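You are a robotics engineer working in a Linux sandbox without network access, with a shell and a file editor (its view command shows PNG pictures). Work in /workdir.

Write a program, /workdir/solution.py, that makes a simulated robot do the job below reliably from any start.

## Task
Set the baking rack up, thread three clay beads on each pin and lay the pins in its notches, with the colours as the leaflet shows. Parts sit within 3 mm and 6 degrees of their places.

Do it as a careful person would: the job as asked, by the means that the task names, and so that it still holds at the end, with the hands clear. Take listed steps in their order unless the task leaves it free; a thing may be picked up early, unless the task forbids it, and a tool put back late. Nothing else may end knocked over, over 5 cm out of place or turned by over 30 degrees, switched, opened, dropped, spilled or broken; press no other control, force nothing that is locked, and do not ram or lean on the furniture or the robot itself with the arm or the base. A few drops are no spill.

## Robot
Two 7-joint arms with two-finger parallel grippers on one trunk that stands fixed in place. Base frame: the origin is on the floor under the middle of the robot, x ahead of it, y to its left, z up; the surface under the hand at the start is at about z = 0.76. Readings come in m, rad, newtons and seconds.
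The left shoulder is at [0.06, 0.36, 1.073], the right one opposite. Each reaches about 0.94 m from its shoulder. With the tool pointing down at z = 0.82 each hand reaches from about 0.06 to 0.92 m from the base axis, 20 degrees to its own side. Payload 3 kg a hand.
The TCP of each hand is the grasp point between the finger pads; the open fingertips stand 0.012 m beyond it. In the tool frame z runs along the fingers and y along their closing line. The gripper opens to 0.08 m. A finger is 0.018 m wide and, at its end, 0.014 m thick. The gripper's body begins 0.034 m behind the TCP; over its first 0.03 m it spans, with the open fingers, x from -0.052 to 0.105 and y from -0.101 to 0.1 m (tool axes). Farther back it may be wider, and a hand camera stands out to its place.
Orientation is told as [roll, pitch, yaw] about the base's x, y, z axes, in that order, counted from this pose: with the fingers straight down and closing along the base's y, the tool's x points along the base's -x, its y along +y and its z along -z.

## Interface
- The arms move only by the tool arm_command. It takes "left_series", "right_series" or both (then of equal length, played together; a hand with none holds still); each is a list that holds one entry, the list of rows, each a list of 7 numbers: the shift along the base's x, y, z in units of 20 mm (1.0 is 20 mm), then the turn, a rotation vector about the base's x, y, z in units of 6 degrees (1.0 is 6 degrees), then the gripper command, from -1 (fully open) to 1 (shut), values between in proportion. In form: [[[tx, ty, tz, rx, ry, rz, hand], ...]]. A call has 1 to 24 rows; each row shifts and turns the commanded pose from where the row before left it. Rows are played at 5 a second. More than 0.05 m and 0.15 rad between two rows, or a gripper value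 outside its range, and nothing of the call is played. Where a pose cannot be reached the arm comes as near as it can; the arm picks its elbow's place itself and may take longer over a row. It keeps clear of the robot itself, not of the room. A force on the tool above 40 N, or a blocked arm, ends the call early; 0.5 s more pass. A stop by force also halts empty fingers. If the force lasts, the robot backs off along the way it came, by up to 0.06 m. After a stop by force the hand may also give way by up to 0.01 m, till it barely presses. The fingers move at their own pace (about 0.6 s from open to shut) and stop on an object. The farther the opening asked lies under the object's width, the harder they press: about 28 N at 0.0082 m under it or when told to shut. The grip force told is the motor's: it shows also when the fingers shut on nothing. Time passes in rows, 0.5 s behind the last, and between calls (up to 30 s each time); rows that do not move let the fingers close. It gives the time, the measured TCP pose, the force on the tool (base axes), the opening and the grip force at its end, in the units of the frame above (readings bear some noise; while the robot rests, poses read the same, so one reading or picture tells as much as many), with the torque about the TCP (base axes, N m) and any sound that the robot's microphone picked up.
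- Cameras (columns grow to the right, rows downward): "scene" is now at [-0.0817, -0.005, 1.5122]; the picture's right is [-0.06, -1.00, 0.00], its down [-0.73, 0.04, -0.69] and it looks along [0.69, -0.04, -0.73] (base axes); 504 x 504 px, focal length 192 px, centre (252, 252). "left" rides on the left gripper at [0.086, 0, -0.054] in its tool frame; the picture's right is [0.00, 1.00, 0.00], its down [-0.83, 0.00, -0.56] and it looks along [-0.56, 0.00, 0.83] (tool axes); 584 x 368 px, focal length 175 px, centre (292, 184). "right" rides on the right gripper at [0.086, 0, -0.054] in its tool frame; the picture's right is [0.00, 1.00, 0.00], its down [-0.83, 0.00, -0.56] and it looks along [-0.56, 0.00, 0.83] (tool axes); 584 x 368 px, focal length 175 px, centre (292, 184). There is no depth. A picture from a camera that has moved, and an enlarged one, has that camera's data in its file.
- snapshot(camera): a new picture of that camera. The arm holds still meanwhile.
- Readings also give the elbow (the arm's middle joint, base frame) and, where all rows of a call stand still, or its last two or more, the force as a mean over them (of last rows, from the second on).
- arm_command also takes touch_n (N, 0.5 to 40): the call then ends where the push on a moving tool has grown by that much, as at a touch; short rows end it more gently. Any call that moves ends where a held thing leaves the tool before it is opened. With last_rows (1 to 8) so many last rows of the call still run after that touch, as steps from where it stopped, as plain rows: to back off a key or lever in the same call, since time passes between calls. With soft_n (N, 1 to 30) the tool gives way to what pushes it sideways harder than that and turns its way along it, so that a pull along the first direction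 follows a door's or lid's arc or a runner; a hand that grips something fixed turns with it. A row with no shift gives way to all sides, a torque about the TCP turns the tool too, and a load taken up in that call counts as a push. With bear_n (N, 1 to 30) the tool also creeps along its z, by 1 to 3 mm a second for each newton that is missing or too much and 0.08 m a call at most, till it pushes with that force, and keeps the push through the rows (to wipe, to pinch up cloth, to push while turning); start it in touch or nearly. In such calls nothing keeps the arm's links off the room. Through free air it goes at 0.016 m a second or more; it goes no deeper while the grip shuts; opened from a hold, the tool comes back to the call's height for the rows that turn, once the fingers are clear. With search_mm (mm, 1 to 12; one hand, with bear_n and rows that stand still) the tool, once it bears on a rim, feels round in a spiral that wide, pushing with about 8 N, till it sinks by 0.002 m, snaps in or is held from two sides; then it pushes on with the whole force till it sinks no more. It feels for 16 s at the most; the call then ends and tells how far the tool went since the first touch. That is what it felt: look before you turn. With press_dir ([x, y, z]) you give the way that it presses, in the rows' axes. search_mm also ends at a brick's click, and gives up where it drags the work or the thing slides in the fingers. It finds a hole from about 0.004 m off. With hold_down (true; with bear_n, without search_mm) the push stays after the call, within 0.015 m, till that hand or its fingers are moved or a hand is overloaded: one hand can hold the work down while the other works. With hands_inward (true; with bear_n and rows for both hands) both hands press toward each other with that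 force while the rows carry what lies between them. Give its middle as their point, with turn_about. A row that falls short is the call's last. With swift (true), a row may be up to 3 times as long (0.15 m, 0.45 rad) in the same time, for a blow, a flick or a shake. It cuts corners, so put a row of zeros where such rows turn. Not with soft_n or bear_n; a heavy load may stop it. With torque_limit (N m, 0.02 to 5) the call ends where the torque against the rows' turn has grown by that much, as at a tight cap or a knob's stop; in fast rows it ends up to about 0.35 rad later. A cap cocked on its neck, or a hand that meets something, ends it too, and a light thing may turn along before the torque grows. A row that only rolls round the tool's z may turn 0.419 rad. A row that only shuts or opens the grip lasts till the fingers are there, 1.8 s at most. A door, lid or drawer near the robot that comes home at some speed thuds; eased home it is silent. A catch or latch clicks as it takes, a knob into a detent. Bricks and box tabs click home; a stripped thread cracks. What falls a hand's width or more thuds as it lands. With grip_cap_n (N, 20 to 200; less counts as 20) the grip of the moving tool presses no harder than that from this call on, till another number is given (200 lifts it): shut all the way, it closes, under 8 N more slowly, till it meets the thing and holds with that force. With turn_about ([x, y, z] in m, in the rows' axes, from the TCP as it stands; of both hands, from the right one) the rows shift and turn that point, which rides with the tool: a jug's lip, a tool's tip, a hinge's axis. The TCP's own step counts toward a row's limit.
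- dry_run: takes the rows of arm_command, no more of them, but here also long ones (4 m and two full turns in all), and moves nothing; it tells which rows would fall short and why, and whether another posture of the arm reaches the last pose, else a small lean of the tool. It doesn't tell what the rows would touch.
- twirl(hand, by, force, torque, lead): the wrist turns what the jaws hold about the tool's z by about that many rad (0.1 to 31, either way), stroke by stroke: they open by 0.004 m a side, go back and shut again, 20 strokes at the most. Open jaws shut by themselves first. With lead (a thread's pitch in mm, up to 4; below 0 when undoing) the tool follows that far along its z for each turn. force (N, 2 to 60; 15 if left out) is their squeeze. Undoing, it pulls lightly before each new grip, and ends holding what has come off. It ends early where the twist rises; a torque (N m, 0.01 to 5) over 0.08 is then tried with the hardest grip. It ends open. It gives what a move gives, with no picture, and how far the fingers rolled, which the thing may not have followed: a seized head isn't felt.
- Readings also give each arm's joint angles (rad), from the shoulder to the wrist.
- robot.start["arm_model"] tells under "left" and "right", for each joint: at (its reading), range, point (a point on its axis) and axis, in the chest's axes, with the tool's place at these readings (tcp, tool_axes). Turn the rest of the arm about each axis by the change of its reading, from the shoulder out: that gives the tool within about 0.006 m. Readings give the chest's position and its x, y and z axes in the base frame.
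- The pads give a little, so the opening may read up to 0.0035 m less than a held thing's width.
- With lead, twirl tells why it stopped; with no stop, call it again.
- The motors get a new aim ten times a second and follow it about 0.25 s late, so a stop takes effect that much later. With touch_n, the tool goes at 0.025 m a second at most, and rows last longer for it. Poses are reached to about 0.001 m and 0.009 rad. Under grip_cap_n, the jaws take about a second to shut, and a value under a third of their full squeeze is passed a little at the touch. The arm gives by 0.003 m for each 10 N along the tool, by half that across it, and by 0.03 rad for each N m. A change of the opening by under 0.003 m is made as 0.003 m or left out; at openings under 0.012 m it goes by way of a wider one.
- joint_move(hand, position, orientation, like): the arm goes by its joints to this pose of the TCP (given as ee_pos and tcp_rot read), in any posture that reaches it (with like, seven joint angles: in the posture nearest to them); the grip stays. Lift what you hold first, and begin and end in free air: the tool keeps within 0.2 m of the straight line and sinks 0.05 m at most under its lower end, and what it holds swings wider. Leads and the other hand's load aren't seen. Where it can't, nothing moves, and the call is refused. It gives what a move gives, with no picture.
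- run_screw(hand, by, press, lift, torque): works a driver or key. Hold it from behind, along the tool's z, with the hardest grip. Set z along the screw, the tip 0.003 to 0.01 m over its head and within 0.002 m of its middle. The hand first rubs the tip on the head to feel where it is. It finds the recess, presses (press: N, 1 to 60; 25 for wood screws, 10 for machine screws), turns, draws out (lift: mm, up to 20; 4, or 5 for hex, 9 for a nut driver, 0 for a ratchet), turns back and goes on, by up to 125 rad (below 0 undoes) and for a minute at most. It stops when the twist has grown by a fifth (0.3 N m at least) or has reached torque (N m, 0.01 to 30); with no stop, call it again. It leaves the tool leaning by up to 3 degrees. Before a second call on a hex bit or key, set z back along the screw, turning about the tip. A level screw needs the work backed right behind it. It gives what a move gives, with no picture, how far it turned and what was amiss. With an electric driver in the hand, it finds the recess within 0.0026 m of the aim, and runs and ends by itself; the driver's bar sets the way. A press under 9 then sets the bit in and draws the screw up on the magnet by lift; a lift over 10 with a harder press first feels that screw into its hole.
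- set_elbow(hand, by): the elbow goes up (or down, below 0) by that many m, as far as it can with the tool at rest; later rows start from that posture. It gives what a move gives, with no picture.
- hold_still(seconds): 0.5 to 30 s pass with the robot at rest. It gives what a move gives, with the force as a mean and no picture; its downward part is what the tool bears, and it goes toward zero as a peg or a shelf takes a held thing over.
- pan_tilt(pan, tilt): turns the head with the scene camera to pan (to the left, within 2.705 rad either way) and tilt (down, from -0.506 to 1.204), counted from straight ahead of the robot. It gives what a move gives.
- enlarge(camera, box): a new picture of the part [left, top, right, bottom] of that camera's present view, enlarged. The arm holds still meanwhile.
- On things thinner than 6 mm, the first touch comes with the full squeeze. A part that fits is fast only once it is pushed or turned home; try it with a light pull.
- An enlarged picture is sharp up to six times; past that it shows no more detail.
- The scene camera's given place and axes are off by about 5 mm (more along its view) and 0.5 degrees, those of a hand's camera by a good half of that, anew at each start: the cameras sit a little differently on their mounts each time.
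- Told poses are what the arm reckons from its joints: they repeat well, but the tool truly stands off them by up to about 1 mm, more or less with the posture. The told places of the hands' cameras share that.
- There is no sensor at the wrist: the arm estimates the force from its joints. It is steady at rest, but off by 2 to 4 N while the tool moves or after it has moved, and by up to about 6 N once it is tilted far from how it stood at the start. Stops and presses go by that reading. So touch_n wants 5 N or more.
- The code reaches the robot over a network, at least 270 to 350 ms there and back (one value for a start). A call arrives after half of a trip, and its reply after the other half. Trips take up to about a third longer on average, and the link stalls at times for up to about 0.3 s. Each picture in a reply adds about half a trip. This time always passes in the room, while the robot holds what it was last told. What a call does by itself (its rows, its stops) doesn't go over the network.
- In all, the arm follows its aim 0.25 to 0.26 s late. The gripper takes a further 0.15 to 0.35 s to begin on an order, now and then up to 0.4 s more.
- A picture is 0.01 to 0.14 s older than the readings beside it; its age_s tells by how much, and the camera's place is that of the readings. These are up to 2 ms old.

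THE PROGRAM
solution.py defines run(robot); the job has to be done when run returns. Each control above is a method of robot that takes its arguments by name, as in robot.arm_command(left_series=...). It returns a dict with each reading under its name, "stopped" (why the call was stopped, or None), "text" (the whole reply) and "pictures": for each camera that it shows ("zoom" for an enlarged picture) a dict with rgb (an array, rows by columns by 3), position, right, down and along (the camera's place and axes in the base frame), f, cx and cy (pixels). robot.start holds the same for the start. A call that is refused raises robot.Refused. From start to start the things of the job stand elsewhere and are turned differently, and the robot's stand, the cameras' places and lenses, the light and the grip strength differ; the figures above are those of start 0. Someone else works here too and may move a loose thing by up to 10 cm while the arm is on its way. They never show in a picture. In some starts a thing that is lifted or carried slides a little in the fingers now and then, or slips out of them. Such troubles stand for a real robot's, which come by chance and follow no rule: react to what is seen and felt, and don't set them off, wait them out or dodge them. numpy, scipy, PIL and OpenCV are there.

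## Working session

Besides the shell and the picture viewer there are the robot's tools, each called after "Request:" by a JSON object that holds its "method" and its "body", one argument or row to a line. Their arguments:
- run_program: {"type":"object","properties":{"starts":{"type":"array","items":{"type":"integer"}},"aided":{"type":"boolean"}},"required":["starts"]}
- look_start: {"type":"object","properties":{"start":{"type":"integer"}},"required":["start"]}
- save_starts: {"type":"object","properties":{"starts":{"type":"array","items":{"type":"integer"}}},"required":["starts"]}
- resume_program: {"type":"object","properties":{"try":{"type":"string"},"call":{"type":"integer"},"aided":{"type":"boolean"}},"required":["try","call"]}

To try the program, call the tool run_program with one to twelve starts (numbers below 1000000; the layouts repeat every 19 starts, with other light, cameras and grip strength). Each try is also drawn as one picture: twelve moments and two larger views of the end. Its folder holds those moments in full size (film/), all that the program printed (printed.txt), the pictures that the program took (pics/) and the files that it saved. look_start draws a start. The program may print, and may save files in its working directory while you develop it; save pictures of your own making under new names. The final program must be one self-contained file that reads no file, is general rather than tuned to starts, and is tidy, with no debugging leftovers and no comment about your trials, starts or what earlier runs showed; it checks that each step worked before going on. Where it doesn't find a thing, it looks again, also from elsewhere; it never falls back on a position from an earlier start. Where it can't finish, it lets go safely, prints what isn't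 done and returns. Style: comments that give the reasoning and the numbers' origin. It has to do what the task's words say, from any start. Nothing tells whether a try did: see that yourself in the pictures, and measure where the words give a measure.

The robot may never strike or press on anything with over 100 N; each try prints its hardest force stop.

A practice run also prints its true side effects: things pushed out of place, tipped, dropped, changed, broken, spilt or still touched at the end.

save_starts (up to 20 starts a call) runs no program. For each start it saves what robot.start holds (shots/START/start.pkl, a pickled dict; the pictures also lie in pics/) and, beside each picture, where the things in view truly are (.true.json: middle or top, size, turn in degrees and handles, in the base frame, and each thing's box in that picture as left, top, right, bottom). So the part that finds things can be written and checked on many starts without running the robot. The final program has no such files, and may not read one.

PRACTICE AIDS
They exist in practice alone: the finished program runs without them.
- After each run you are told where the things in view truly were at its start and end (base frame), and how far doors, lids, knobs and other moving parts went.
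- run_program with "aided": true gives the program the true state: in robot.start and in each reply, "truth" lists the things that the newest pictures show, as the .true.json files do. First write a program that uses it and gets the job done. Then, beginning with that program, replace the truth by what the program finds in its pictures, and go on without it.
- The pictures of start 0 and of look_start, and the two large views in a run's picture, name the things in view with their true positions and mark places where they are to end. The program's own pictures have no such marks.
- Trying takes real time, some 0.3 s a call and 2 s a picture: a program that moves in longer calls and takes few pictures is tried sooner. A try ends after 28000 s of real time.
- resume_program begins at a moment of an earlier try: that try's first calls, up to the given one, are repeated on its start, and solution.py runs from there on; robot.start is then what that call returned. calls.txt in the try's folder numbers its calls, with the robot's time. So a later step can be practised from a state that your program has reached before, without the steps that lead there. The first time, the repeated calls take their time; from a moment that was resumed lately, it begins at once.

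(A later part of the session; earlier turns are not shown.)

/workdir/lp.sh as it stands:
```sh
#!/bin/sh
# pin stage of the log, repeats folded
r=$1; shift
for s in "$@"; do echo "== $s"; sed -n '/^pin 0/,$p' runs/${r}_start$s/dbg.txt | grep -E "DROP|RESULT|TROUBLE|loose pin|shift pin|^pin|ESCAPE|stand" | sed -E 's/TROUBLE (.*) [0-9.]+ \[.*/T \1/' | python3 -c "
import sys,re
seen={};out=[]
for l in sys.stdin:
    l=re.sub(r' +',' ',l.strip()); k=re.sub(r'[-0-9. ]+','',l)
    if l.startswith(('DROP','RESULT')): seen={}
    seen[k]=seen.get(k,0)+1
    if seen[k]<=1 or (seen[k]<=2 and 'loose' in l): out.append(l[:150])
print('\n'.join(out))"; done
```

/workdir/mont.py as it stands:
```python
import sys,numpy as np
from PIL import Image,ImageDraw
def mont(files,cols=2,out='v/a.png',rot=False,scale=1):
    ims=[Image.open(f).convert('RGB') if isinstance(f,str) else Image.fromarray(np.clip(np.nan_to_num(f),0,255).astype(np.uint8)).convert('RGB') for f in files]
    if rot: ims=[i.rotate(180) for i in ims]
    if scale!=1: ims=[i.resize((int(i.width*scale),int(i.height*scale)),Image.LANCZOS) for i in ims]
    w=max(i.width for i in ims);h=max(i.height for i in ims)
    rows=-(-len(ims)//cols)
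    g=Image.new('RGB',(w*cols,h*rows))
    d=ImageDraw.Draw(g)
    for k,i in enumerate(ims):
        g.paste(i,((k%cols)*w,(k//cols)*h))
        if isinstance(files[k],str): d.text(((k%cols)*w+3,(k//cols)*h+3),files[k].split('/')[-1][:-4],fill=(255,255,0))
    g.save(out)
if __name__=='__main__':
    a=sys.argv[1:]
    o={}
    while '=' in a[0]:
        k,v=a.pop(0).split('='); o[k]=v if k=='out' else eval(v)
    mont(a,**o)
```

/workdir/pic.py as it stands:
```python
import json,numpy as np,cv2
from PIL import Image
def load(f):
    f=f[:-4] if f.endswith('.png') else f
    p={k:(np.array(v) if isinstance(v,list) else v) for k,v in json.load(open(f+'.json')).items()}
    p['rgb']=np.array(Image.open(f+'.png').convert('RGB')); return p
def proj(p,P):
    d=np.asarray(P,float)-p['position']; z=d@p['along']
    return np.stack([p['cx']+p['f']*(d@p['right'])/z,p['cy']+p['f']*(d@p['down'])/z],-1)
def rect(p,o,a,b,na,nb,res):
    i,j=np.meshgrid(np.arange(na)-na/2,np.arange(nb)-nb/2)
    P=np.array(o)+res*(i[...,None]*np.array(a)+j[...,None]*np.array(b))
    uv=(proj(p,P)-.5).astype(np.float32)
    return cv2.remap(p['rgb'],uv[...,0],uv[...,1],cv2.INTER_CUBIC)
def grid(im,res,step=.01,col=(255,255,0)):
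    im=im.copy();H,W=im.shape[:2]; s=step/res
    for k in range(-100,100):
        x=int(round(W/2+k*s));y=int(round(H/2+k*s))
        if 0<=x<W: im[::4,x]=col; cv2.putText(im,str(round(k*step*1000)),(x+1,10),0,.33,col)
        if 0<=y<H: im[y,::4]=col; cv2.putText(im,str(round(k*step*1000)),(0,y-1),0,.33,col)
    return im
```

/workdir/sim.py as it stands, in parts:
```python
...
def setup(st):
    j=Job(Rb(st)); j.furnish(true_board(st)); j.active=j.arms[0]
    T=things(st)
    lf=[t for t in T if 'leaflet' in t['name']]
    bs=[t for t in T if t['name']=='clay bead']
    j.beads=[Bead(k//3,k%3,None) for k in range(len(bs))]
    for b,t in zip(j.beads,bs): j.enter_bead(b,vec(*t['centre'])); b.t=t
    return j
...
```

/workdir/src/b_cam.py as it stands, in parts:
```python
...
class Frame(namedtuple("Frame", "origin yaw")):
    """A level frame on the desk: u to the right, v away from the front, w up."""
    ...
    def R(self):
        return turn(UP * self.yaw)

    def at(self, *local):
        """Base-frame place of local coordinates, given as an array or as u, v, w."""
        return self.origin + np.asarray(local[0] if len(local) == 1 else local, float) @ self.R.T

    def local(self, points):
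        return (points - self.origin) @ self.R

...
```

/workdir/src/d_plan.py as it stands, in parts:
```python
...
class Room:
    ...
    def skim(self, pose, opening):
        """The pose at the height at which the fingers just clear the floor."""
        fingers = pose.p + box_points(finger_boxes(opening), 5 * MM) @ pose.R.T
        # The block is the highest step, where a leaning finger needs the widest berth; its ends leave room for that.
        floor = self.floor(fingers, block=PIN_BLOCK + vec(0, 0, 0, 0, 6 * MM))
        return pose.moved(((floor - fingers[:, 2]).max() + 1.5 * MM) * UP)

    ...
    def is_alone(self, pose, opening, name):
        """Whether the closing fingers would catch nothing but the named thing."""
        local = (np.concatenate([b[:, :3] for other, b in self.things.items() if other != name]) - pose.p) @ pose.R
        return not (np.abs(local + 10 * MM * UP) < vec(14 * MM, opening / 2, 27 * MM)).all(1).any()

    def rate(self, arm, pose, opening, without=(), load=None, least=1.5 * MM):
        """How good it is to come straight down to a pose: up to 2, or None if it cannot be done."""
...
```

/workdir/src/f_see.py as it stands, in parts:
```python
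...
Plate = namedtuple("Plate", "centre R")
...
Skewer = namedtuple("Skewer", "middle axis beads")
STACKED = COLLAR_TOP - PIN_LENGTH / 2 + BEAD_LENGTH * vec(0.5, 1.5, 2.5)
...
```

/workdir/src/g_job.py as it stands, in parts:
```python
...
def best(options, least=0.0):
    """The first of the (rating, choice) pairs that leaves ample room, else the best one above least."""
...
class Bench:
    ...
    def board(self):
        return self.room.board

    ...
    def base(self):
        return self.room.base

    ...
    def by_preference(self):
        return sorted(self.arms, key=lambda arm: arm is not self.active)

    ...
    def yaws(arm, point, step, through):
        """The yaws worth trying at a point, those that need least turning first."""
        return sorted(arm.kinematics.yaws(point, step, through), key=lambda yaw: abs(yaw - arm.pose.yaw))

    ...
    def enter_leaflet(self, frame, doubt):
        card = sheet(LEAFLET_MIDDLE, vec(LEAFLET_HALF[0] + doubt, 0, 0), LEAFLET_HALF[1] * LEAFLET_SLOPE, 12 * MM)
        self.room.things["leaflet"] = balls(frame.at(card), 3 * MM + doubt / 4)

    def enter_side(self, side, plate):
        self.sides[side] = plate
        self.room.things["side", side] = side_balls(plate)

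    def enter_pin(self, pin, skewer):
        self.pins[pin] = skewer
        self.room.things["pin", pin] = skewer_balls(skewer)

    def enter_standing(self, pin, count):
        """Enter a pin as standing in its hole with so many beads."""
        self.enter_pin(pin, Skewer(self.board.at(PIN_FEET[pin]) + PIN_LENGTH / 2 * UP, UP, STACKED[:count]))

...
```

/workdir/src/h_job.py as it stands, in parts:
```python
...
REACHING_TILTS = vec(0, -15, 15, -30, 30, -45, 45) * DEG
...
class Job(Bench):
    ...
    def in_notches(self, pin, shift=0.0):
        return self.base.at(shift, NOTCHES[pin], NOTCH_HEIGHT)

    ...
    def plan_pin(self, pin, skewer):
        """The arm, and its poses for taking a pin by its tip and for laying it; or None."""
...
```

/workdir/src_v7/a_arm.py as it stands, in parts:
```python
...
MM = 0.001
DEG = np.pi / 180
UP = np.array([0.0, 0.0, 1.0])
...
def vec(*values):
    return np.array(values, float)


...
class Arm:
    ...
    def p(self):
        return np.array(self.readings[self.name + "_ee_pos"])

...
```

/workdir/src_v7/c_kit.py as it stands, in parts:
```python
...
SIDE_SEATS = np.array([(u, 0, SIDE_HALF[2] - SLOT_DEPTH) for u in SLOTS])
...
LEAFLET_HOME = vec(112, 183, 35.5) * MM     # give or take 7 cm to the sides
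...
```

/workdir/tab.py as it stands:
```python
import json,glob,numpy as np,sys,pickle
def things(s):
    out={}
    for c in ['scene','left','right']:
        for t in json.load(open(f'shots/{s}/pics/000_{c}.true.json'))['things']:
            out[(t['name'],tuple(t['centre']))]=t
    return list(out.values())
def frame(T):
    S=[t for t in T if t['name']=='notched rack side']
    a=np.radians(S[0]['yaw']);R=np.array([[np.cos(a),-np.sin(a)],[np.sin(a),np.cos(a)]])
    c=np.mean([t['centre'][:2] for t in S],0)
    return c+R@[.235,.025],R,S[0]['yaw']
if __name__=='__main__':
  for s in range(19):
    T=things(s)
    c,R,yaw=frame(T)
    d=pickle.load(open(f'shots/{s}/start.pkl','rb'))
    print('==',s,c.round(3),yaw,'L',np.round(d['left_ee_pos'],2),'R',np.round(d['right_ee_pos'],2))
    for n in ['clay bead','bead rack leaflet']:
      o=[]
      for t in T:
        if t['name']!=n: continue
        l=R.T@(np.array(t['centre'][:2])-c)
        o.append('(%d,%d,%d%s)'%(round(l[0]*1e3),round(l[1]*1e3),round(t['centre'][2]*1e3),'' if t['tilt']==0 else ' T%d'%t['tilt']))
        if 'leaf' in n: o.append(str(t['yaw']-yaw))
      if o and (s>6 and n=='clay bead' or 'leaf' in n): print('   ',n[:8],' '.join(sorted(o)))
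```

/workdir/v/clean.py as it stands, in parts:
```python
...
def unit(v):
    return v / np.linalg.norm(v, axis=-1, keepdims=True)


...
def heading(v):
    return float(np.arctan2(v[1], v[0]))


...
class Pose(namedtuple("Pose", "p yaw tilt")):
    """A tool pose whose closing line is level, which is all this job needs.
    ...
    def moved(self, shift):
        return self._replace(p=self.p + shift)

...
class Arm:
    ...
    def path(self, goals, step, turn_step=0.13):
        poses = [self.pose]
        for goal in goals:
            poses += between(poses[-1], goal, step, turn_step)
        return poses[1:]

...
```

```bash
cd /workdir && cat > t_bm.py <<'E'
from dev import *
import dev
dev._quiet=True
for run in sys.argv[1:]:
    log=pickle.load(open(run+'/log.pkl','rb'))
    last=None
    for i,(n,k,r) in enumerate(log):
        for t in r.get('truth',[]):
            if 'rack base' in t['name']:
                key=[k for k in t if 'turn' in k or 'yaw' in k][0]
                now=(tuple(t['centre']),t[key])
                if now!=last: print(run,i,n,r.get('time_s'),now); last=now
E
python3 t_bm.py runs/047_start133 runs/047_start134; for s in 133 134; do echo == $s; grep -E "^side|insert|STOP|  base|  side|^pin|lay|laid|slid" runs/047_start$s/dbg.txt | grep -v " fit" | cut -c1-150 | head -24; done
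```

```text
runs/047_start133 0 start 0.0 ((0.651, 0.0, 0.776), -135.0)
runs/047_start133 484 arm_command 973.8 ((0.649, 0.002, 0.776), -135.0)
runs/047_start134 0 start 0.0 ((0.66, 0.01, 0.776), -90.0)
runs/047_start134 541 arm_command 1025.1 ((0.659, 0.01, 0.776), -90.0)
runs/047_start134 591 arm_command 1111.5 ((0.657, 0.01, 0.776), -89.0)
== 133
  base [-1.4 -0.2 -0.8] 0.0
  side 0 at [-1.8  0.  -0.7] [ 0.2  0.6 -0.3]
side 0 0 left 0 0 [-38.   7.  20.]
  base [-1.2  0.1 -0.9] -0.0
  insert rim 10.2 [0.3 0.5 0.2] [ 1.2 -1.3  3.5]
  base [-1.3 -0.4 -0.6] 0.0
  side 0 at [ 1.   0.7 -0.9] [-0.1 -0.1 -0. ]
  base [-1.4 -0.1 -1. ] 0.0
  side 1 at [-1.5  0.1 -1. ] [-0.2 -1.   0.2]
side 1 1 left 0 0 [38. 32. 20.]
  base [-1.3 -0.  -1. ] -0.3
  insert rim 10.0 [ 0.1  0.6 -0.2] [1.3 0.  2.8]
  base [-1.2 -0.3 -0.5] -0.0
  side 1 at [ 1.  -0.  -1.1] [-0.1 -0.3 -0.2]
  base [-1.8 -0.4 -0.7] 0.0
pin 0 left -48
  base [-1.6 -0.3 -0.4] -0.0
  lay [-0.2 -0.   0.2] [1.5 0.9 0.9]
  base [-1.2  0.  -1.2] -0.1
  laid 0 [-0.7 -0.  -1. ] [-0.1 -0.1] [-2.1 -2.9 -3.6]
  slide 0 2.5 left [-0.5 -0.5  0.7]
  slid [ 2.2 -0.7  0.9] [1.5 1.5 0.7]
  base [-1.1 -2.5 -1.3] 0.3
  laid 0 [-0.3  0.4 -1.2] [-0.2 -0.1] [ 1.4  0.7 -0.1]
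== 134
  base [-0.9  1.6 -0.2] -0.1
  side 0 at [-0.8  0.8 -0.2] [ 0.2  0.3 -0.2]
side 0 0 left 0 0 [-38.   7.  20.]
  base [-0.7  0.2 -0. ] -0.0
  insert rim 9.8 [ 0.5  0.1 -0.1] [ 0.8 -1.2  1.9]
  base [-0.6  0.3  1. ] -0.1
  side 0 at [ 0.3 -0.5 -1.5] [ 0.2 -0.3  0.3]
  base [-1.4  0.5  0.2] -0.1
  side 1 at [ 0.1  1.5 -0.5] [-0.3 -0.8 -0.2]
side 1 1 left 0 0 [38. 32. 20.]
  base [-0.8  0.   0.4] -0.2
  insert rim 9.0 [-0.3  0.6  1.7] [1.2 0.4 5.7]
  base [-0.6  0.3  1. ] -0.1
  side 1 at [-0.1 -1.2  3.3] [-5.2 -0.5 -0. ]
side 1 1 left -5 0 [38. -8. 20.]
  base [-0.6  0.8  0.9] -0.0
  insert rim 8.4 [0.3 0.3 6.1] [-0.1 -0.5 -2.5]
  insert rim 8.4 [0.3 2.2 7.1] [0.2 1.5 0.2]
  insert rim 8.4 [ 0.5 -1.6  7.6] [-0.6  0.9 -0.9]
  insert rim 8.4 [1.9 0.2 8.5] [-2.   0.1 -0.6]
  insert rim 8.4 [-0.4  0.1 -1.6] [-2.4 -0.8  3.5]
  base [-1.   1.2  0.8] -0.0
  side 1 at [ 0.4 -0.6 -1.3] [-0.3 -0.4 -0.3]
  base [-0.   0.4  0.2] 0.0
```

```bash
cd /workdir && ls runs | sed 's/_start.*//' | uniq -c | tr '\n' ' '; echo; cat > t_bm2.py <<'E'
from dev import *
import dev,os
dev._quiet=True
for run in sorted(glob.glob('runs/*_start*')):
    if not os.path.exists(run+'/log.pkl'): continue
    try: log=pickle.load(open(run+'/log.pkl','rb'))
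    except Exception as e: continue
    B=[t for n,k,r in log for t in (r.get('truth') or []) if 'rack base' in t['name']]
    if B:
        d=np.linalg.norm(np.array(B[-1]['centre'])-B[0]['centre'])*1000
        if d>1.9: print(run,round(d,1))
E
timeout 500 python3 t_bm2.py; ls runs/047_start133; cat runs/047_start133/*.json 2>/dev/null | head -c 1500
```

```text
      1 002       1 003       1 004       1 005       1 006       1 007       1 009       3 010       2 011       3 013       1 014       4 015       1 016       1 017       2 018       4 019       1 020       4 021       1 022       7 023      12 024      12 025       1 026      10 027       6 028       4 029       6 030       1 031      12 032       8 033      12 034      12 035       8 036      12 037       2 038       1 039       1 040       1 041       1 042       1 043       1 044       1 045      10 046      12 047 
runs/020_start3 5.0
runs/025_start53 4.1
runs/025_start60 9.2
runs/025_start61 2.2
runs/026_start1 34.0
runs/029_start1 15.0
runs/033_start93 2.2
runs/047_start133 2.8
runs/047_start134 3.0
calls.txt
dbg.txt
film
film.png
fits.pkl
log.pkl
pics
printed.txt
solution.py
```

```bash
cd /workdir && ls runs/026_start1 runs/026_start1/film runs/029_start1/film; python3 t_bm.py runs/026_start1 | tail -3; python3 t_bm.py runs/029_start1 | tail -3
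```

```text
runs/026_start1:
calls.txt
dbg.txt
film
film.png
fits.pkl
log.pkl
pics
printed.txt
solution.py

runs/026_start1/film:
00_0s.png
01_13s.png
02_27s.png
03_44s.png
04_59s.png
05_73s.png
06_91s.png
07_103s.png
08_120s.png
09_147s.png
10_166s.png
11_181s.png

runs/029_start1/film:
00_0s.png
01_79s.png
02_181s.png
03_455s.png
04_792s.png
05_1097s.png
06_1514s.png
07_2068s.png
08_2686s.png
09_3306s.png
10_3857s.png
11_4370s.png
runs/026_start1 0 start 0.0 ((0.66, 0.01, 0.776), -90.0)
runs/026_start1 75 arm_command 165.6 ((0.626, 0.01, 0.776), -90.0)
runs/029_start1 0 start 0.0 ((0.66, 0.01, 0.776), -90.0)
runs/029_start1 1670 arm_command 4368.0 ((0.66, 0.011, 0.776), -90.0)
runs/029_start1 1671 arm_command 4370.3 ((0.659, 0.025, 0.776), -90.0)
```

View /workdir/runs/026_start1/film.png

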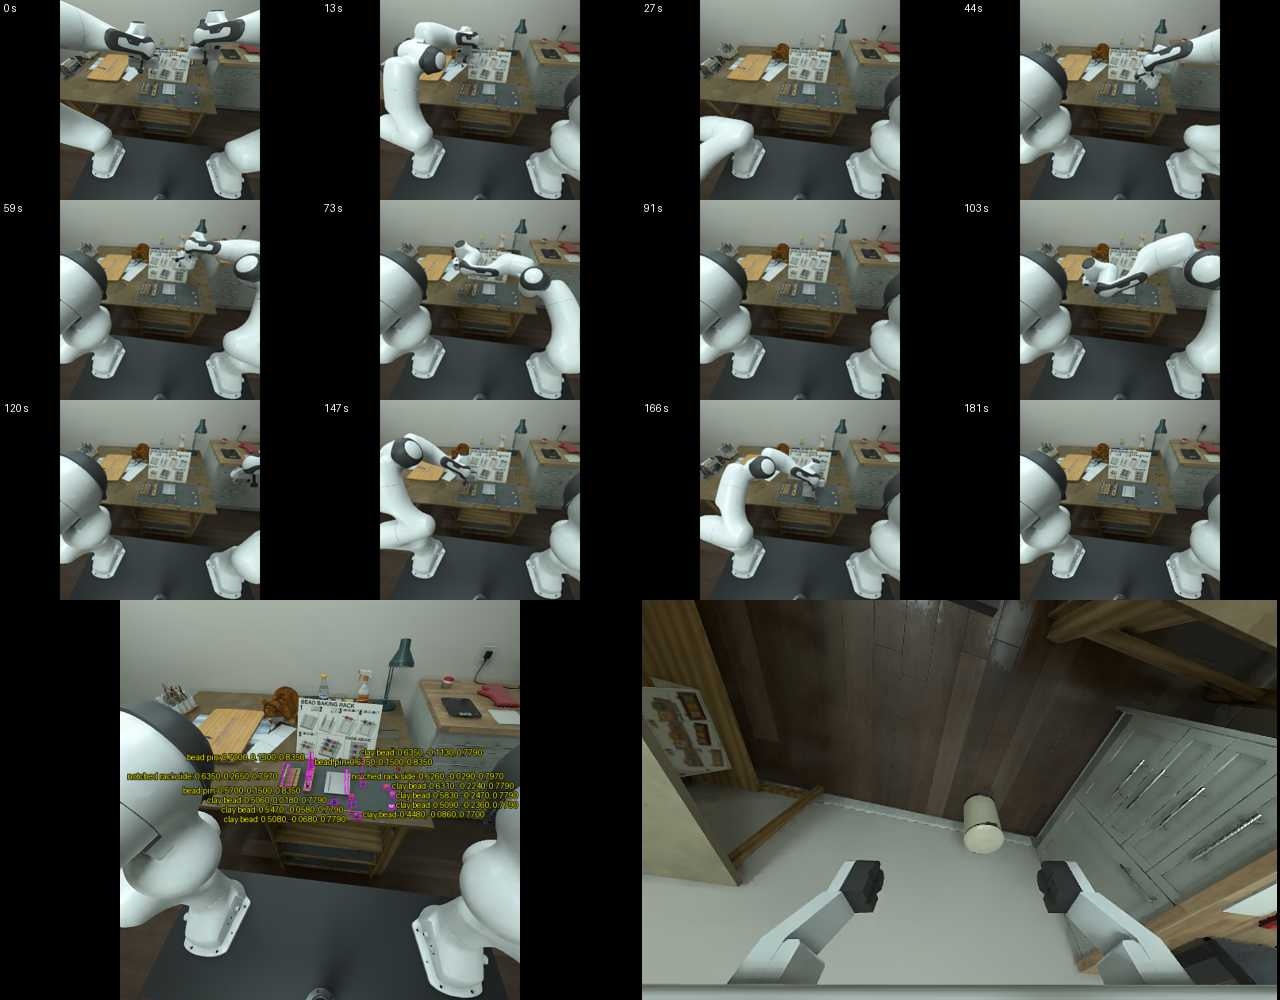

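```bash
cd /workdir && cat > t_bm3.py <<'E'
from dev import *
import dev
dev._quiet=True
run=sys.argv[1]; a,b=map(int,sys.argv[2:4])
log=pickle.load(open(run+'/log.pkl','rb'))
B0=[t for n,k,r in log for t in r.get('truth',[]) if 'rack base' in t['name']][0]
key=[k for k in B0 if 'turn' in k or 'yaw' in k][0]
B=Frame(vec(*B0['centre'][:2],.783),B0[key]*DEG)
for i in range(a,b):
    n,k,r=log[i]
    if 'left_ee_pos' not in r: continue
    h='left' if 'left_series' in k else 'right' if 'right_series' in k else None
    if h is None: continue
    beads=[(B.local(np.array(t['centre']))/MM).round(1).tolist() for t in r.get('truth',[]) if 'clay bead' in t['name'] and abs(t['centre'][2]-.809)<.003 and abs(B.local(np.array(t['centre']))[0])<.04 and np.linalg.norm((np.array(t['centre'])-r[h+'_ee_pos'])[:2])<.012]
    print(i,n,h,{x:y for x,y in k.items() if 'series' not in x},(B.local(np.array(r[h+'_ee_pos']))/MM).round(1),(np.array(r[h+'_tcp_rot'])/DEG).round(1),round(r[h+'_gripper_width']/MM,1),np.round(B.R.T@r[h+'_wrist_force'],1),beads)
E
python3 t_bm3.py runs/047_start133 476 490; echo; python3 t_bm3.py runs/047_start134 534 545; echo;  python3 t_bm3.py runs/047_start134 584 595; grep -E "slide|slid|laid" runs/047_start134/dbg.txt; cat src/e_eye.py
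```

```text
477 arm_command left {} [-21.8  39.1  75. ] [ 0.2  0.1 44.6] 26.3 [-0.4  0.1 -0.1] [[-22.6, 39.6, 26.0]]
478 arm_command left {'touch_n': 8} [-21.4  39.   30. ] [ 0.2  0.1 44.6] 26.3 [-0.2 -0.1  0.9] [[-22.6, 39.6, 26.0]]
479 arm_command left {} [-21.6  39.1  31.3] [ 0.2  0.1 45.1] 26.3 [-0.4  0.3  0.2] [[-22.6, 39.6, 26.0]]
480 arm_command left {} [-21.1  39.7  30. ] [-0.2 -0.2 45.1] 26.3 [-2.4  0.4  0.6] [[-22.6, 39.6, 26.0]]
481 arm_command left {} [-22.3  39.   31.5] [ 0.2  0.1 44.6] 26.3 [-1.6  0.3  0.3] [[-22.6, 39.6, 26.0]]
482 arm_command left {} [-22.1  39.   31.3] [ 0.2  0.1 44.6] 20.7 [-1.6  0.4  0.3] [[-22.6, 39.6, 26.0]]
483 arm_command left {'touch_n': 8} [-18.6  39.   31.5] [ 0.2  0.1 44.6] 20.7 [-2.1  0.   0.7] [[-19.1, 38.9, 26.0]]
484 arm_command left {} [-18.9  39.   31.5] [ 0.2  0.1 44.6] 25.5 [-1.4 -1.1  0.9] [[-19.1, 37.5, 26.0]]
485 arm_command left {} [-19.2  39.   70.9] [ 0.1  0.1 44.7] 25.5 [-0.8 -1.1 -0.4] [[-19.8, 36.8, 26.0]]
487 arm_command left {} [  0.4  54.9 129.4] [ -0.1 -11.8 -45.2] 25.5 [0.9 0.2 1.4] []

534 arm_command right {} [-21.2  39.   77.4] [-0.1  0.  90.3] 26.2 [1.3 0.8 3.2] [[-22.0, 39.0, 26.0]]
535 arm_command right {'touch_n': 8} [-21.4  39.1  32.1] [-0.1  0.  90.3] 26.2 [ 0.2 -0.   3.8] [[-22.0, 39.0, 26.0]]
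536 arm_command right {} [-20.2  38.9  31.2] [-0.1  0.  90.3] 26.2 [ 0.6 -0.3  3.1] [[-22.0, 39.0, 26.0]]
537 arm_command right {} [-20.2  38.8  32.2] [ 0.4  0.  89.8] 26.2 [ 1.6 -0.7  3.1] [[-22.0, 39.0, 26.0]]
538 arm_command right {} [-21.   40.2  32.3] [-0.1  0.  90.4] 26.2 [1.  0.2 3.1] [[-22.0, 39.0, 26.0]]
539 arm_command right {} [-21.   40.1  32.3] [-0.1  0.  90.3] 20.5 [ 0.9 -0.   3. ] [[-22.0, 40.0, 26.0]]
540 arm_command right {'touch_n': 8} [-19.1  40.   32.1] [-0.1  0.  90.3] 20.5 [0.6 0.2 2.9] [[-20.0, 40.0, 26.0]]
541 arm_command right {} [-19.3  39.9  32.1] [-0.1  0.  90.3] 26.4 [0.5 0.1 3.1] [[-21.0, 38.0, 26.0]]
542 arm_command right {} [-18.6  39.9  71.9] [-0.1  0.  90.3] 26.4 [1.3 2.  1.5] [[-21.0, 38.0, 26.0]]
544 arm_command right {} [ -0.6  55.7 130.5] [  0.1 -11.7   0.3] 26.4 [0.8 1.3 3. ] []

584 arm_command right {} [-20.4  -1.9  77.3] [ 0.2  0.2 90.5] 26.2 [1.7 0.8 1.8] [[-22.0, -2.0, 26.0]]
585 arm_command right {'touch_n': 8} [-20.9  -2.   32.1] [ 0.2  0.2 90.5] 26.2 [1.4 0.6 3. ] [[-22.0, -2.0, 26.0]]
586 arm_command right {} [-19.6  -0.9  31.1] [-0.3 -0.3 90.5] 26.2 [0.7 1.3 2.8] [[-22.0, -2.0, 26.0]]
587 arm_command right {} [-20.6  -2.4  32.1] [ 0.2  0.2 90.5] 26.2 [0.6 1.7 3.1] [[-22.0, -2.0, 26.0]]
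588 arm_command right {} [-20.6  -1.4  32.2] [ 0.2  0.2 90.5] 26.2 [0.7 1.2 3. ] [[-22.0, -2.0, 26.0]]
589 arm_command right {} [-19.8  -1.7  32. ] [ 0.2 -0.1 90.2] 20.5 [0.1 1.8 2.4] [[-22.0, -2.0, 26.0]]
590 arm_command right {'touch_n': 8} [-18.7  -1.8  32. ] [ 0.2 -0.1 90.2] 20.5 [-0.2  1.8  2.4] [[-21.0, -2.0, 26.0]]
591 arm_command right {} [-18.8  -1.8  31.9] [ 0.2 -0.1 90.2] 26.4 [0.  2.6 2.6] [[-21.0, -2.0, 26.0]]
592 arm_command right {} [-18.8  -1.9  71.8] [ 0.2 -0.1 90.1] 26.4 [1.1 1.1 2. ] [[-21.0, -2.0, 26.0]]
594 arm_command right {} [ -0.5  12.9 130. ] [  0.1 -11.9   0.4] 26.4 [0.6 1.  2.4] []
  laid 0 [-0.5  0.2 -1.2] [-0.1 -0.1] [-1.9 -2.6 -3.3]
  slide 0 2.4 right [ 0.3 -0.1  0.2]
  slid [1.9 0.7 0.2] [ 0.2 -0.6  2.9]
  laid 0 [ 0.7  0.2 -1.2] [-0.  -0.2] [ 0.5 -0.2 -1. ]
  laid 1 [ 0.4  0.7 -1. ] [-0.3 -0.1] [-1.  -1.6 -2.4]
  slide 0 1.9 right [ 0.  -0.1  0.5]
  slid [ 1.6 -0.1  0.3] [1.8 0.2 2.4]
  laid 1 [ 0.8  1.7 -1.1] [-0.5 -0.3] [-0.  -0.7 -1.5]
  slide 1 1.5 right [-0.2 -0.5  0.7]
  slid [ 1.  -0.6 -0.5] [ 1.2 -0.7  2.2]
  laid 1 [ 0.6 -0.6 -1. ] [-0.8  0.2] [-0.1  0.1 -0.5]
  laid 2 [-0.1  1.  -0.8] [-0.1 -0.2] [-1.5 -2.3 -3.1]
  slide 0 2.3 right [-0.1 -0.2  0.5]
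  slid [ 2.3 -0.4  0.1] [ 1.  -0.8  2.7]
  laid 2 [-0.1  1.3 -0.8] [-0.3  0.1] [ 0.2 -0.5 -1.2]
  laid 0 [ 0.9  1.6 -1.2] [-0.2 -0.2] [ 0.7  0.  -0.8]
  laid 1 [ 0.9  0.9 -1.1] [-0.3 -0.4] [-0.   0.2 -0.4]
  laid 2 [ 0.1  1.4 -0.7] [-0.1 -0.1] [ 0.3 -0.4 -1.1]


# ---------------------------------------------------------------------------
# Hand cameras
# ---------------------------------------------------------------------------

CAMERA_MOUNT = vec(86, 0, -54) * MM
CAMERA_AXES = unit(vec([0, 1, 0], [-0.83, 0, -0.56], [-0.56, 0, 0.83]))
# The middle of the part of the view that the fingers leave free, in tool axes.
CLEAR_SIGHT = turn(vec(0, -18 * DEG, 0)) @ UP
# Edges of a black finger pad as the camera sees them: start, end and outward
# direction, with y counted from the pad's face.  Measured with cameras that
# were calibrated from ten views of the rack's base.
PAD_EDGES = np.array([
    [[10.9, 8.15, -7], [10.9, 8.15, 8], [0, 1, 0]],
    [[10.9, 6.8, -7], [-5.5, 6.8, -7], [0, 1, 0]],
    [[10.9, 8.15, 8], [10.9, 2, 8], [0, 0, 1]],
    [[-5.5, 6.8, -7], [-5.5, 2, -7], [-1, 0, 0]],
]) * MM


class Eye:
    """A hand's camera, placed by the hand's own readings."""

    def __init__(self, arm):
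        self.arm = arm
        self.full = View.of(arm.robot.start["pictures"][arm.name])
        self.error, self.grey = np.zeros(6), np.ones(3, np.float32)

    def placed(self, view):
        R = self.arm.R
        return View(view.rgb / self.grey, self.arm.p + R @ CAMERA_MOUNT, CAMERA_AXES @ R.T,
                    view.f, view.centre).corrected(self.error)

    def look(self, points, radius=0.0):
        """An enlarged picture of the points and what lies within radius of them."""
        wide = self.placed(self.full)
        points = np.reshape(points, (-1, 3))
        reach = (1.3 * radius * wide.f / wide.depth(points))[:, None]
        pixels = np.clip(wide.project(points), 0, wide.size)
        low, high = (pixels - reach).min(0), (pixels + reach).max(0)
        # Enlarging more than six times shows nothing more.
        half = wide.size / 2 * np.clip(((high - low) / wide.size).max(), 1 / 6, 0.99)
        middle = np.clip((low + high) / 2, half, wide.size - half)
        box = np.r_[middle - half, middle + half].astype(int).tolist()
        reply = self.arm.robot.enlarge(camera=self.arm.name, box=box)
        return self.placed(View.of(reply["pictures"]["zoom"]))

    def calibrate(self):
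        """Find how the camera really sits from its open fingers.  Returns whether that worked.

        The mount is off by some millimetres.  The fingers are what has to meet
        the parts, so they make the best reference.  They also serve as a grey
        card, which makes the colours of the two cameras comparable.
        """
        self.error, self.grey = np.zeros(6), np.ones(3, np.float32)
        edges = PAD_EDGES.copy()
        edges[:, :2, 1] += self.arm.width / 2
        a, b, outward = np.concatenate([edges, edges * vec(1, -1, 1)]).transpose(1, 0, 2) @ self.arm.R.T
        shares = np.linspace(0.12, 0.88, 12)[:, None, None]
        points = (self.arm.p + a + shares * (b - a)).reshape(-1, 3)
        outward, along = (np.tile(unit(d), (len(shares), 1)) for d in (outward, b - a))
        view = self.look(points, 10 * MM)
        channel = np.log(view.brightness + 0.05)
        error, (met,) = fit_edges(lambda x: [view.corrected(x).edges(channel, points, outward, 1, along)],
                                  [3 * MM] * 3 + [0.3 * DEG] * 3, vec(8, 6, 4, 2, 1, 0.5, 0.5) * MM, step=0.3)
        if met.mean() < 0.8:
            return False
        plastic = [(10.9 * MM, sign * (self.arm.width / 2 + 10.5 * MM), z * MM)
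                   for sign in (-1, 1) for z in range(-4, 6)]
        grey = np.nanmedian(sample(view.rgb, view.corrected(error).project(self.arm.p + plastic @ self.arm.R.T)), 0)
        self.error, self.grey = error, grey / grey.mean()
        return True
```

```bash
cd /workdir && cat t_pins.py sim.py dev.py | head -120; ./lp.sh 046 120 121 122 123 124 125 126 127 128 129 | cut -c1-140
```

```text
from sim import *
for st in (0,3,4,7,8,1,10,2,5,9):
    j=setup(st); out=[]
    for side in range(2): j.enter_side(side,Plate(j.base.at(SIDE_SEATS[side]),j.base.R))
    for p in range(3): j.enter_pin(p,j.pins[p]._replace(beads=STACKED))
    for b in j.beads: j.room.things.pop(b)
    for a in j.arms: a.pose=a.kinematics.parked; a.can_follow=lambda g:True
    for p in range(3):
        arm,take,put=j.plan_pin(p,j.pins[p]); K=arm.kinematics; j.active=arm
        sk=j.pins[p]; j.room.things.pop(('pin',p)); load=cubes((skewer_balls(sk)[:,:3]-take.p)@take.R,BEAD_RADIUS)
        arm.pose=take.moved(40*MM*UP); arm.opening=0; arm.readings[arm.name+'_gripper_width']=.004
        way=j.room.route(arm,put.moved(35*MM*UP),load); qs=[K.solve(x) for x in arm.path(way,.02,.1)]
        q=np.array([x for x in qs if x is not None])
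        out.append('%s t%d y%d q6 %.2f e %.2f/%.2f | n%d minq6 %.2f'%(arm.name[0],round(take.tilt/DEG),round((take.yaw-K.bearing(take.p))/DEG),K.solve(take)[5],K.ease(take),K.ease(put),len(way),q[:,5].min()))
        arm.pose=put; j.enter_pin(p,Skewer(j.in_notches(p),j.base.R[:,0],STACKED))
    print(st,'   '.join(out))
"""offline planning check for all layouts"""
from dev import *
import dev
from tab import things
dev._quiet=True
class Rb:
    def __init__(s,st): s.start=pickle.load(open(f'shots/{st}/start.pkl','rb'))
def setup(st):
    j=Job(Rb(st)); j.furnish(true_board(st)); j.active=j.arms[0]
    T=things(st)
    lf=[t for t in T if 'leaflet' in t['name']]
    bs=[t for t in T if t['name']=='clay bead']
    j.beads=[Bead(k//3,k%3,None) for k in range(len(bs))]
    for b,t in zip(j.beads,bs): j.enter_bead(b,vec(*t['centre'])); b.t=t
    return j
if __name__=='__main__':
  for st in map(int,sys.argv[1:]):
    j=setup(st); t0=time.time(); out=[]
    for side in range(2):
        arm,op,take,put,k=j.plan_side(side,j.sides[side]); assert k==side; out.append('%s t%d v%d'%(arm.name[0],round(put.tilt/DEG),round(j.base.local(put.p)[1]/MM)))
        j.enter_side(side,Plate(j.base.at(SIDE_SEATS[side]),j.base.R))
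    for p in range(3): j.enter_pin(p,j.pins[p]._replace(beads=STACKED))
    for b in j.beads:
        top=0
        for r,g in j.grasps(b,b.centre,UP):
            top=max(top,r or 0)
            if top>1.8: break
        if top<1.8: out.append('%s %.2f'%((j.board.local(b.centre)/MM).round(),top))
    print(st,len(j.beads),round(time.time()-t0,1),out)
import json,glob,pickle,time,sys,os
from PIL import Image
for f in sorted(glob.glob('/workdir/src/[0a-y]_*.py')): exec(compile(open(f).read(),f,'exec'))
from mont import mont
from pic import load
np.set_printoptions(suppress=True,linewidth=170)
def V(f): return View.of(load(f))
def draw(view,edges,met=None,k=1):
    im=cv2.resize(np.clip(view.rgb,0,255).astype(np.uint8),None,fx=k,fy=k,interpolation=cv2.INTER_CUBIC)
    for i,e in enumerate(edges):
        px=e.pixels if hasattr(e,'pixels') else e
        for j,p in enumerate(px):
            c=(0,255,0) if met is None or met[i][j] else (255,0,255)
            x,y=np.floor(p*k).astype(int)
            if 0<=x<im.shape[1] and 0<=y<im.shape[0]: im[y:y+1+(k>1),x:x+1+(k>1)]=c
    return im
def replay(run):
    """list of (call index, name, kw, reply with pictures loaded) for the calls with pictures"""
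    f=glob.glob(run+'/**/log.pkl',recursive=True)[0]; log=pickle.load(open(f,'rb'))
    files=sorted(glob.glob(run+'/pics/*.json')); files=[x for x in files if not x.endswith('true.json') and '/000_' not in x]
    files.sort(key=lambda x:int(os.path.basename(x).split('_')[0]))
    k=0; out=[]; rd={}
    for i,(n,kw,r) in enumerate(log):
        rd.update(r); r=dict(rd); 
        if i==0:
            for c,p in r['pictures'].items(): p['file']=run+'/pics/000_'+c+'.png'
        else:
            for c,p in r['pictures'].items():
                p['file']=files[k][:-5]+'.png'; k+=1
        out.append((i,n,kw,r))
    assert k==len(files),(k,len(files))
    return out
def rgb(p): return np.array(Image.open(p['file']).convert('RGB'))
def tool(r,h): return np.array(r[h+'_ee_pos']),Rotation.from_euler('xyz',r[h+'_tcp_rot']).as_matrix()@TOOL_DOWN
def views(run):
    """(call no, eye name, View placed as the program does, truth) of all enlarges; the first two calibrate"""
    L=replay(run); st=L[0][3]; out=[]
    class A: pass
    eyes={}
    for i,n,kw,r in L:
        if n!='enlarge' or kw['camera']=='scene': continue
        h=kw['camera']; pic=dict(r['pictures']['zoom']); pic['rgb']=rgb(pic)
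        if h not in eyes or not eyes[h].ok:
            a=A(); a.name=h; a.robot=A(); a.robot.start={'pictures':{h:dict(st['pictures'][h],rgb=np.zeros((368,584,3)))}}
            eyes[h]=e=Eye(a); a.p,a.R=tool(r,h); a.width=r[h+'_gripper_width']
            a.robot.enlarge=lambda **k:{'pictures':{'zoom':pic}}; e.ok=e.calibrate()
        e=eyes[h]; e.arm.p,e.arm.R=tool(r,h)
        v=e.placed(View.of(pic)); out.append(namedtuple('Shot','i hand view truth p R width file told')(i,h,v,r.get('truth',[]),e.arm.p,e.arm.R,r[h+'_gripper_width'],pic['file'],pic['position']))
    return out
def true_board(s):
    from tab import things,frame
    c,R,yaw=frame(things(s%19)); return Frame(vec(*c,.783),yaw*DEG)
== 120
pin 0 right -45
DROP 9 26 call 459 [-18. 39. 239.] 11
T the right hand's fingers are empty
loose pin [-64.8 19.9 14.8] [0.71 0.52 0.48] [5.2 4.5 5.4] [[-64.0, 22.0, 16.0]]
T no hand can get at the far pin
loose pin [-64.5 21.6 17.3] [0.72 0.51 0.47] [1.5 1.5 1.3] [[-64.0, 22.0, 16.0]]
RESULT 0 FAIL
pin 1 right -46
DROP 16 36 call 812 [ -8. -9. 241.] 14
T the right hand's fingers are empty
loose pin [-79. -50.3 -3.1] [0.15 0.99 0. ] [ 8.5 24.2 25.1] [[-79.0, -51.0, -4.0]]
T no hand can get at the middle pin
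loose pin [-79.8 -50.6 -4.3] [0.16 0.99 0.03] [ 7.8 24.7 25.7] [[-79.0, -51.0, -4.0]]
RESULT 1 FAIL
pin 2 right -45
DROP 13 36 call 1153 [-33. -64. 195.] 3
T the right hand's fingers are empty
loose pin [-44.7 -89.3 5.5] [-0.02 0.96 0.29] [0.9 1. 2.2] [[-44.0, -89.0, 5.0]]
shift pin 2 left 0
loose pin [ 8.4 -105.9 -2.6] [-1. -0.06 -0. ] [1.9 1.9 2.1] [[9.0, -106.0, -4.0]]
pin 2 left 35
RESULT 2 ok
== 121
pin 0 right -35
DROP 11 27 call 465 [ -4. 40. 195.] 27
T the right hand's fingers are empty
loose pin [-58.7 19.3 20.2] [0.62 0.53 0.59] [ 1.4 -0.6 26. ] [[-58.0, 21.0, 23.0]]
pin 0 right 19
T the fingers met something on their way down
loose pin [-66.9 30.9 14. ] [0.85 0.29 0.44] [ 0.6 0.8 35.1] [[-69.0, 30.0, 15.0]]
T the right hand stopped: stopped in row 3 (right hand): the held thing left the tool; the commanded pose is now the measured one
T the far pin is not to be found
RESULT 0 FAIL
pin 1 left -45
DROP 8 24 call 1466 [-18. -9. 195.] 11
T the left hand's fingers are empty
loose pin [-72.3 -3.1 9.7] [0.44 0.83 0.34] [2.7 1.9 1.8] [[-71.0, -3.0, 10.0]]
T no hand can get at the middle pin
loose pin [-72.3 -4.7 7.9] [0.42 0.82 0.38] [1.9 2.6 3.4] [[-71.0, -3.0, 10.0]]
RESULT 1 FAIL
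pin 2 left -45
DROP 5 24 call 1820 [-53. -68. 195.] -6
T the left hand's fingers are empty
loose pin [-71.8 -75.2 11.8] [0.62 0.67 0.4 ] [0.8 0.9 0.8] [[-72.0, -76.0, 13.0]]
shift pin 2 right 0
loose pin [ 1. -104.5 -4.4] [ 1. -0. 0.01] [0.5 0.6 0.9] [[1.0, -104.0, -4.0]]
pin 2 left 44
RESULT 2 ok
== 122
pin 0 left -45
DROP 20 25 call 412 [ 58. 39. 102.] 45
T the left hand's fingers are empty
pin 0 left 45
RESULT 0 ok
pin 1 left -45
DROP 13 24 call 479 [ 45. -2. 194.] 39
T the left hand's fingers are empty
loose pin [-27.6 -15.1 36.8] [ 0.82 0.19 -0.55] [ 0. 28.4 28.8] [[-27.0, -15.0, 36.0]]
shift pin 1 right 0
T the middle pin is not to be found
RESULT 1 FAIL
pin 2 left -45
DROP 0 24 call 2109 [-116. -85. 195.] -34
T the left hand's fingers are empty
pin 2 left -45
RESULT 2 ok
pin 0 left 45
RESULT 0 ok
== 123
pin 0 left -45
DROP 0 21 call 394 [-110. 38. 195.] -31
T the left hand's fingers are empty
loose pin [-79.5 37.8 20.8] [0.99 0.02 0.16] [1.7 1.6 3.9] [[-79.0, 38.0, 20.0]]
pin 0 left 6
RESULT 0 ok
pin 1 left -45
DROP 10 24 call 489 [ 8. -8. 194.] 23
T the left hand's fingers are empty
loose pin [-54. 7.4 29.3] [ 0.59 -0.4 0.7 ] [2.3 2.6 7.4] [[-54.0, 7.0, 30.0]]
pin 1 left -10
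RESULT 1 ok
pin 2 left -44
DROP 9 24 call 584 [ -4. -57. 194.] 17
T the left hand's fingers are empty
loose pin [-91.2 -76.4 -1.5] [ 0.42 -0.91 0.02] [-0.2 -0.2 0.2] [[-92.0, -75.0, -4.0]]
pin 2 left 24
RESULT 2 ok
pin 0 left 45
RESULT 0 ok
pin 1 left 45
RESULT 1 ok
== 124
pin 0 right -45
DROP 5 36 call 441 [-96. 40. 240.] -24
T the right hand's fingers are empty
loose pin [-121.7 94.3 -3.8] [-0.81 0.58 -0. ] [-2.2 -0.3 0.2] [[-115.0, 89.0, -5.0]]
T no hand can get at the far pin
loose pin [-114.4 88.9 -3.7] [-0.82 0.57 0. ] [6.9 8.5 9.2] [[-115.0, 89.0, -5.0]]
RESULT 0 FAIL
pin 1 left -45
DROP 14 22 call 830 [ 57. -0. 132.] 45
T the left hand's fingers are empty
RESULT 1 ok
pin 2 left -55
DROP 6 27 call 882 [-57. -69. 194.] -17
T the left hand's fingers are empty
loose pin [ -57.7 -101.7 -3.1] [ 0.85 -0.53 -0. ] [0.5 4.6 7.3] [[-58.0, -102.0, -4.0]]
pin 2 left 35
RESULT 2 ok
RESULT 1 ok
== 125
pin 0 left -45
DROP 18 25 call 384 [ 57. 38. 101.] 45
T the left hand's fingers are empty
pin 0 left 45
RESULT 0 ok
pin 1 left -46
DROP 20 23 call 445 [ 57. -2. 101.] 45
T the left hand's fingers are empty
RESULT 1 ok
pin 2 left -45
DROP 18 21 call 487 [ 57. -42. 101.] 45
T the left hand's fingers are empty
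RESULT 2 ok
RESULT 0 ok
RESULT 1 ok
== 126
pin 0 left -45
DROP 2 25 call 403 [-102. 39. 240.] -27
T the left hand's fingers are empty
loose pin [-83.1 69.2 -2.5] [0.72 0.69 0.01] [15.8 16. 15.9] [[-75.0, 76.0, -4.0]]
T no hand can get at the far pin
loose pin [-75.4 76.8 -2.9] [ 0.73 0.69 -0. ] [4.9 4.9 4.9] [[-75.0, 76.0, -4.0]]
RESULT 0 FAIL
pin 1 left -45
DROP 18 24 call 780 [ 57. 0. 101.] 45
T the left hand's fingers are empty
RESULT 1 ok
pin 2 left -55
DROP 15 21 call 824 [ 56. -40. 101.] 35
T the left hand's fingers are empty
RESULT 2 ok
RESULT 1 ok
== 127
pin 0 left -45
DROP 20 28 call 428 [ 58. 40. 142.] 45
T the left hand's fingers are empty
RESULT 0 ok
pin 1 left -45
DROP 20 43 call 494 [ 46. -251. 195.] 0
T the left hand's fingers are empty
T the middle pin is not to be found
RESULT 1 FAIL
pin 2 left -45
DROP 14 24 call 1439 [ 58. -40. 194.] 45
T the left hand's fingers are empty
loose pin [-13.6 -96.5 -4.3] [ 0.94 0.34 -0.02] [ 3.1 3.7 11.4] [[-14.0, -96.0, -4.0]]
T no hand can get at the near pin
loose pin [-12.6 -97.6 -3.7] [ 0.95 0.33 -0. ] [ 2.8 3.2 10.9] [[-14.0, -96.0, -4.0]]
RESULT 2 FAIL
RESULT 0 ok
== 128
pin 0 left -45
DROP 6 38 call 409 [ -9. -149. 300.] -15
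T the left hand's fingers are empty
T no hand can look there
loose pin [-13.5 -82.4 3.2] [0.58 0.78 0.22] [-0.1 0.3 20. ] [[-14.0, -83.0, 2.0]]
T no hand can get at the far pin
loose pin [-15. -84.1 1.6] [0.58 0.78 0.23] [ 0.8 1.3 21.7] [[-14.0, -83.0, 2.0]]
RESULT 0 FAIL
pin 1 left -45
DROP 20 24 call 818 [ 56. -1. 100.] 45
T the left hand's fingers are empty
RESULT 1 ok
pin 2 left -45
DROP 3 24 call 846 [-77. -74. 195.] -17
T the left hand's fingers are empty
loose pin [-84.5 -53.4 -2.6] [0.5 0.87 0.06] [0.6 3.8 3.8] [[-85.0, -54.0, -2.0]]
T no hand can get at the near pin
loose pin [-84.8 -53.5 -2.4] [0.52 0.85 0.06] [0.1 3.3 3.2] [[-85.0, -54.0, -2.0]]
RESULT 2 FAIL
RESULT 1 ok
== 129
pin 0 right -44
DROP 14 36 call 435 [-28. 41. 240.] 7
T the right hand's fingers are empty
loose pin [-82.4 45.1 -2.7] [-0.05 1. -0.02] [0.9 1.1 4.2] [[-81.0, 45.0, -4.0]]
T no hand can get at the far pin
loose pin [-80.5 44.7 -4.5] [-0.08 1. -0.01] [1.3 1.6 4.8] [[-81.0, 45.0, -4.0]]
pin 0 left 15
T the far pin is not to be seen in the hand
stand [ 0.3 0.4 18.5]
pin 0 right -44
RESULT 0 FAIL
pin 1 right -44
DROP 0 36 call 844 [-134. -23. 240.] -41
T the right hand's fingers are empty
loose pin [-82.4 35.7 -4.5] [ 0.01 1. -0.01] [-3.2 1.8 3.1] [[-84.0, 27.0, -4.0]]
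pin 1 left 16
pin 1 right 45
T the left hand's fingers are empty
T no hand can get at the middle pin
RESULT 1 FAIL
pin 2 right -55
DROP 5 41 call 1164 [-100. -79. 194.] -36
T the right hand's fingers are empty
loose pin [-144.8 -93.1 16.9] [-1. -0.09 -0.02] [2. 4.2 7. ] [[-144.0, -93.0, 17.0]]
pin 2 left 36
RESULT 2 ok
```

```bash
cd /workdir && cat > t_fp.py <<'E'
from sim import *
C=[(120,0,(-64,22,16),(.71,.52,.48),(3,3,3)),(120,1,(-79,-51,-4),(.15,.99,0),(8,24,25)),(121,1,(-71,-3,10),(.44,.83,.34),(2,2,2)),
(124,0,(-115,89,-5),(-.82,.57,0),(5,6,7)),(126,0,(-75,76,-4),(.73,.69,0),(5,5,5)),(127,2,(-14,-96,-4),(.95,.33,0),(3,3,11)),
(128,0,(-14,-83,2),(.58,.78,.22),(0,0,20)),(128,2,(-85,-54,-2),(.5,.87,.06),(0,3,3)),(136,0,(-206,39,10),(-1,-.03,.02),(1,1,2)),(129,1,(-14,0,26.5),(1,0,0),(0,0,0))]
def state(st,p,m,a,s,late):
    j=setup(st%19)
    for side in range(2): j.enter_side(side,Plate(j.base.at(SIDE_SEATS[side]),j.base.R))
    for b in j.beads: j.room.things.pop(b)
    lf=[t for t in things(st%19) if 'leaflet' in t['name']]
    j.enter_leaflet(Frame(j.board.at(LEAFLET_HOME),j.board.yaw),20*MM)
    for q in range(3):
        if q<p or late: j.enter_pin(q,Skewer(j.in_notches(q),j.base.R[:,0],STACKED))
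        else: j.enter_standing(q,3)
    j.enter_pin(p,Skewer(j.board.at(vec(*m)*MM),j.board.R@unit(vec(*a)),STACKED+vec(*s)*MM))
    for x in j.arms: x.pose=x.kinematics.parked
    return j
def opts(j,pin,places,openings,asides=(0,),swings=(0,)):
    name,(middle,axis,beads)=('pin',pin),j.pins[pin]
    for place,opening,aside,swing in itertools.product(places,openings,asides,swings):
        centre=middle+beads[place]*axis
        for tilt,arm in itertools.product(REACHING_TILTS,j.by_preference()):
            for yaw in j.yaws(arm,centre,np.pi,heading(axis)+swing*DEG):
                pose=Pose(centre+4*MM*UP,yaw,tilt)
                rise=max(j.room.skim(pose,opening*MM).p[2]-pose.p[2],0)
                pose=pose.moved(rise*UP)
                if rise<aside*MM+5*MM and j.room.is_alone(pose,opening*MM,name):
                    yield j.room.rate(arm,pose,opening*MM,[name]),(place,opening,swing,round(tilt/DEG),arm.name[0],round(rise/MM,1))
if __name__=='__main__':
  for c in C:
    for late in (0,1):
        j=state(*c,late); p=c[1]
        print(c[:2],late,j.plan_pin(p,j.pins[p]) is not None,best(opts(j,p,[1],[32])),best(opts(j,p,[1,0,2],[32,28])),best(opts(j,p,[1,0,2],[32,28],swings=(0,20,-20))),best(opts(j,p,[1,0,2],[32,28],(2,),swings=(0,20,-20))))
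E
time python3 t_fp.py
```

```text
(120, 0) 0 False None (0, 28, 0, 0, 'r', np.float64(3.1)) (0, 32, -20, 0, 'r', np.float64(3.1)) (0, 32, -20, 0, 'r', np.float64(3.1))
(120, 0) 1 False None None (0, 32, -20, 0, 'l', np.float64(3.1)) (0, 32, -20, 0, 'l', np.float64(3.1))
(120, 1) 0 False None None None None
(120, 1) 1 False None None None None
(121, 1) 0 False None None None (0, 28, -20, 0, 'r', np.float64(6.6))
(121, 1) 1 False None None None None
(124, 0) 0 False None None (1, 32, -20, 0, 'l', np.float64(2.5)) (1, 32, -20, 15, 'l', np.float64(5.5))
(124, 0) 1 False None None (2, 32, -20, 30, 'l', np.float64(3.4)) (1, 32, -20, 15, 'l', np.float64(5.5))
(126, 0) 0 False None None None None
(126, 0) 1 False None None (0, 32, -20, 30, 'l', np.float64(2.4)) (0, 32, -20, 30, 'l', np.float64(2.4))
(127, 2) 0 False None None None None
(127, 2) 1 False None None None None
(128, 0) 0 False None (0, 32, 0, 0, 'l', 0.0) (2, 32, -20, 0, 'l', 0.0) (2, 32, -20, 0, 'l', 0.0)
(128, 0) 1 False None (0, 32, 0, 0, 'l', 0.0) (0, 32, 20, 0, 'r', 0.0) (0, 32, 20, 0, 'r', 0.0)
(128, 2) 0 False None None None None
(128, 2) 1 False None None None None
(136, 0) 0 False None None None None
(136, 0) 1 False None None (0, 32, -20, 30, 'l', np.float64(2.8)) (0, 32, -20, 30, 'l', np.float64(2.8))
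(129, 1) 0 False None None None None
(129, 1) 1 False None None None None
real	0m27.411s
user	0m26.914s
sys	0m0.086s
```

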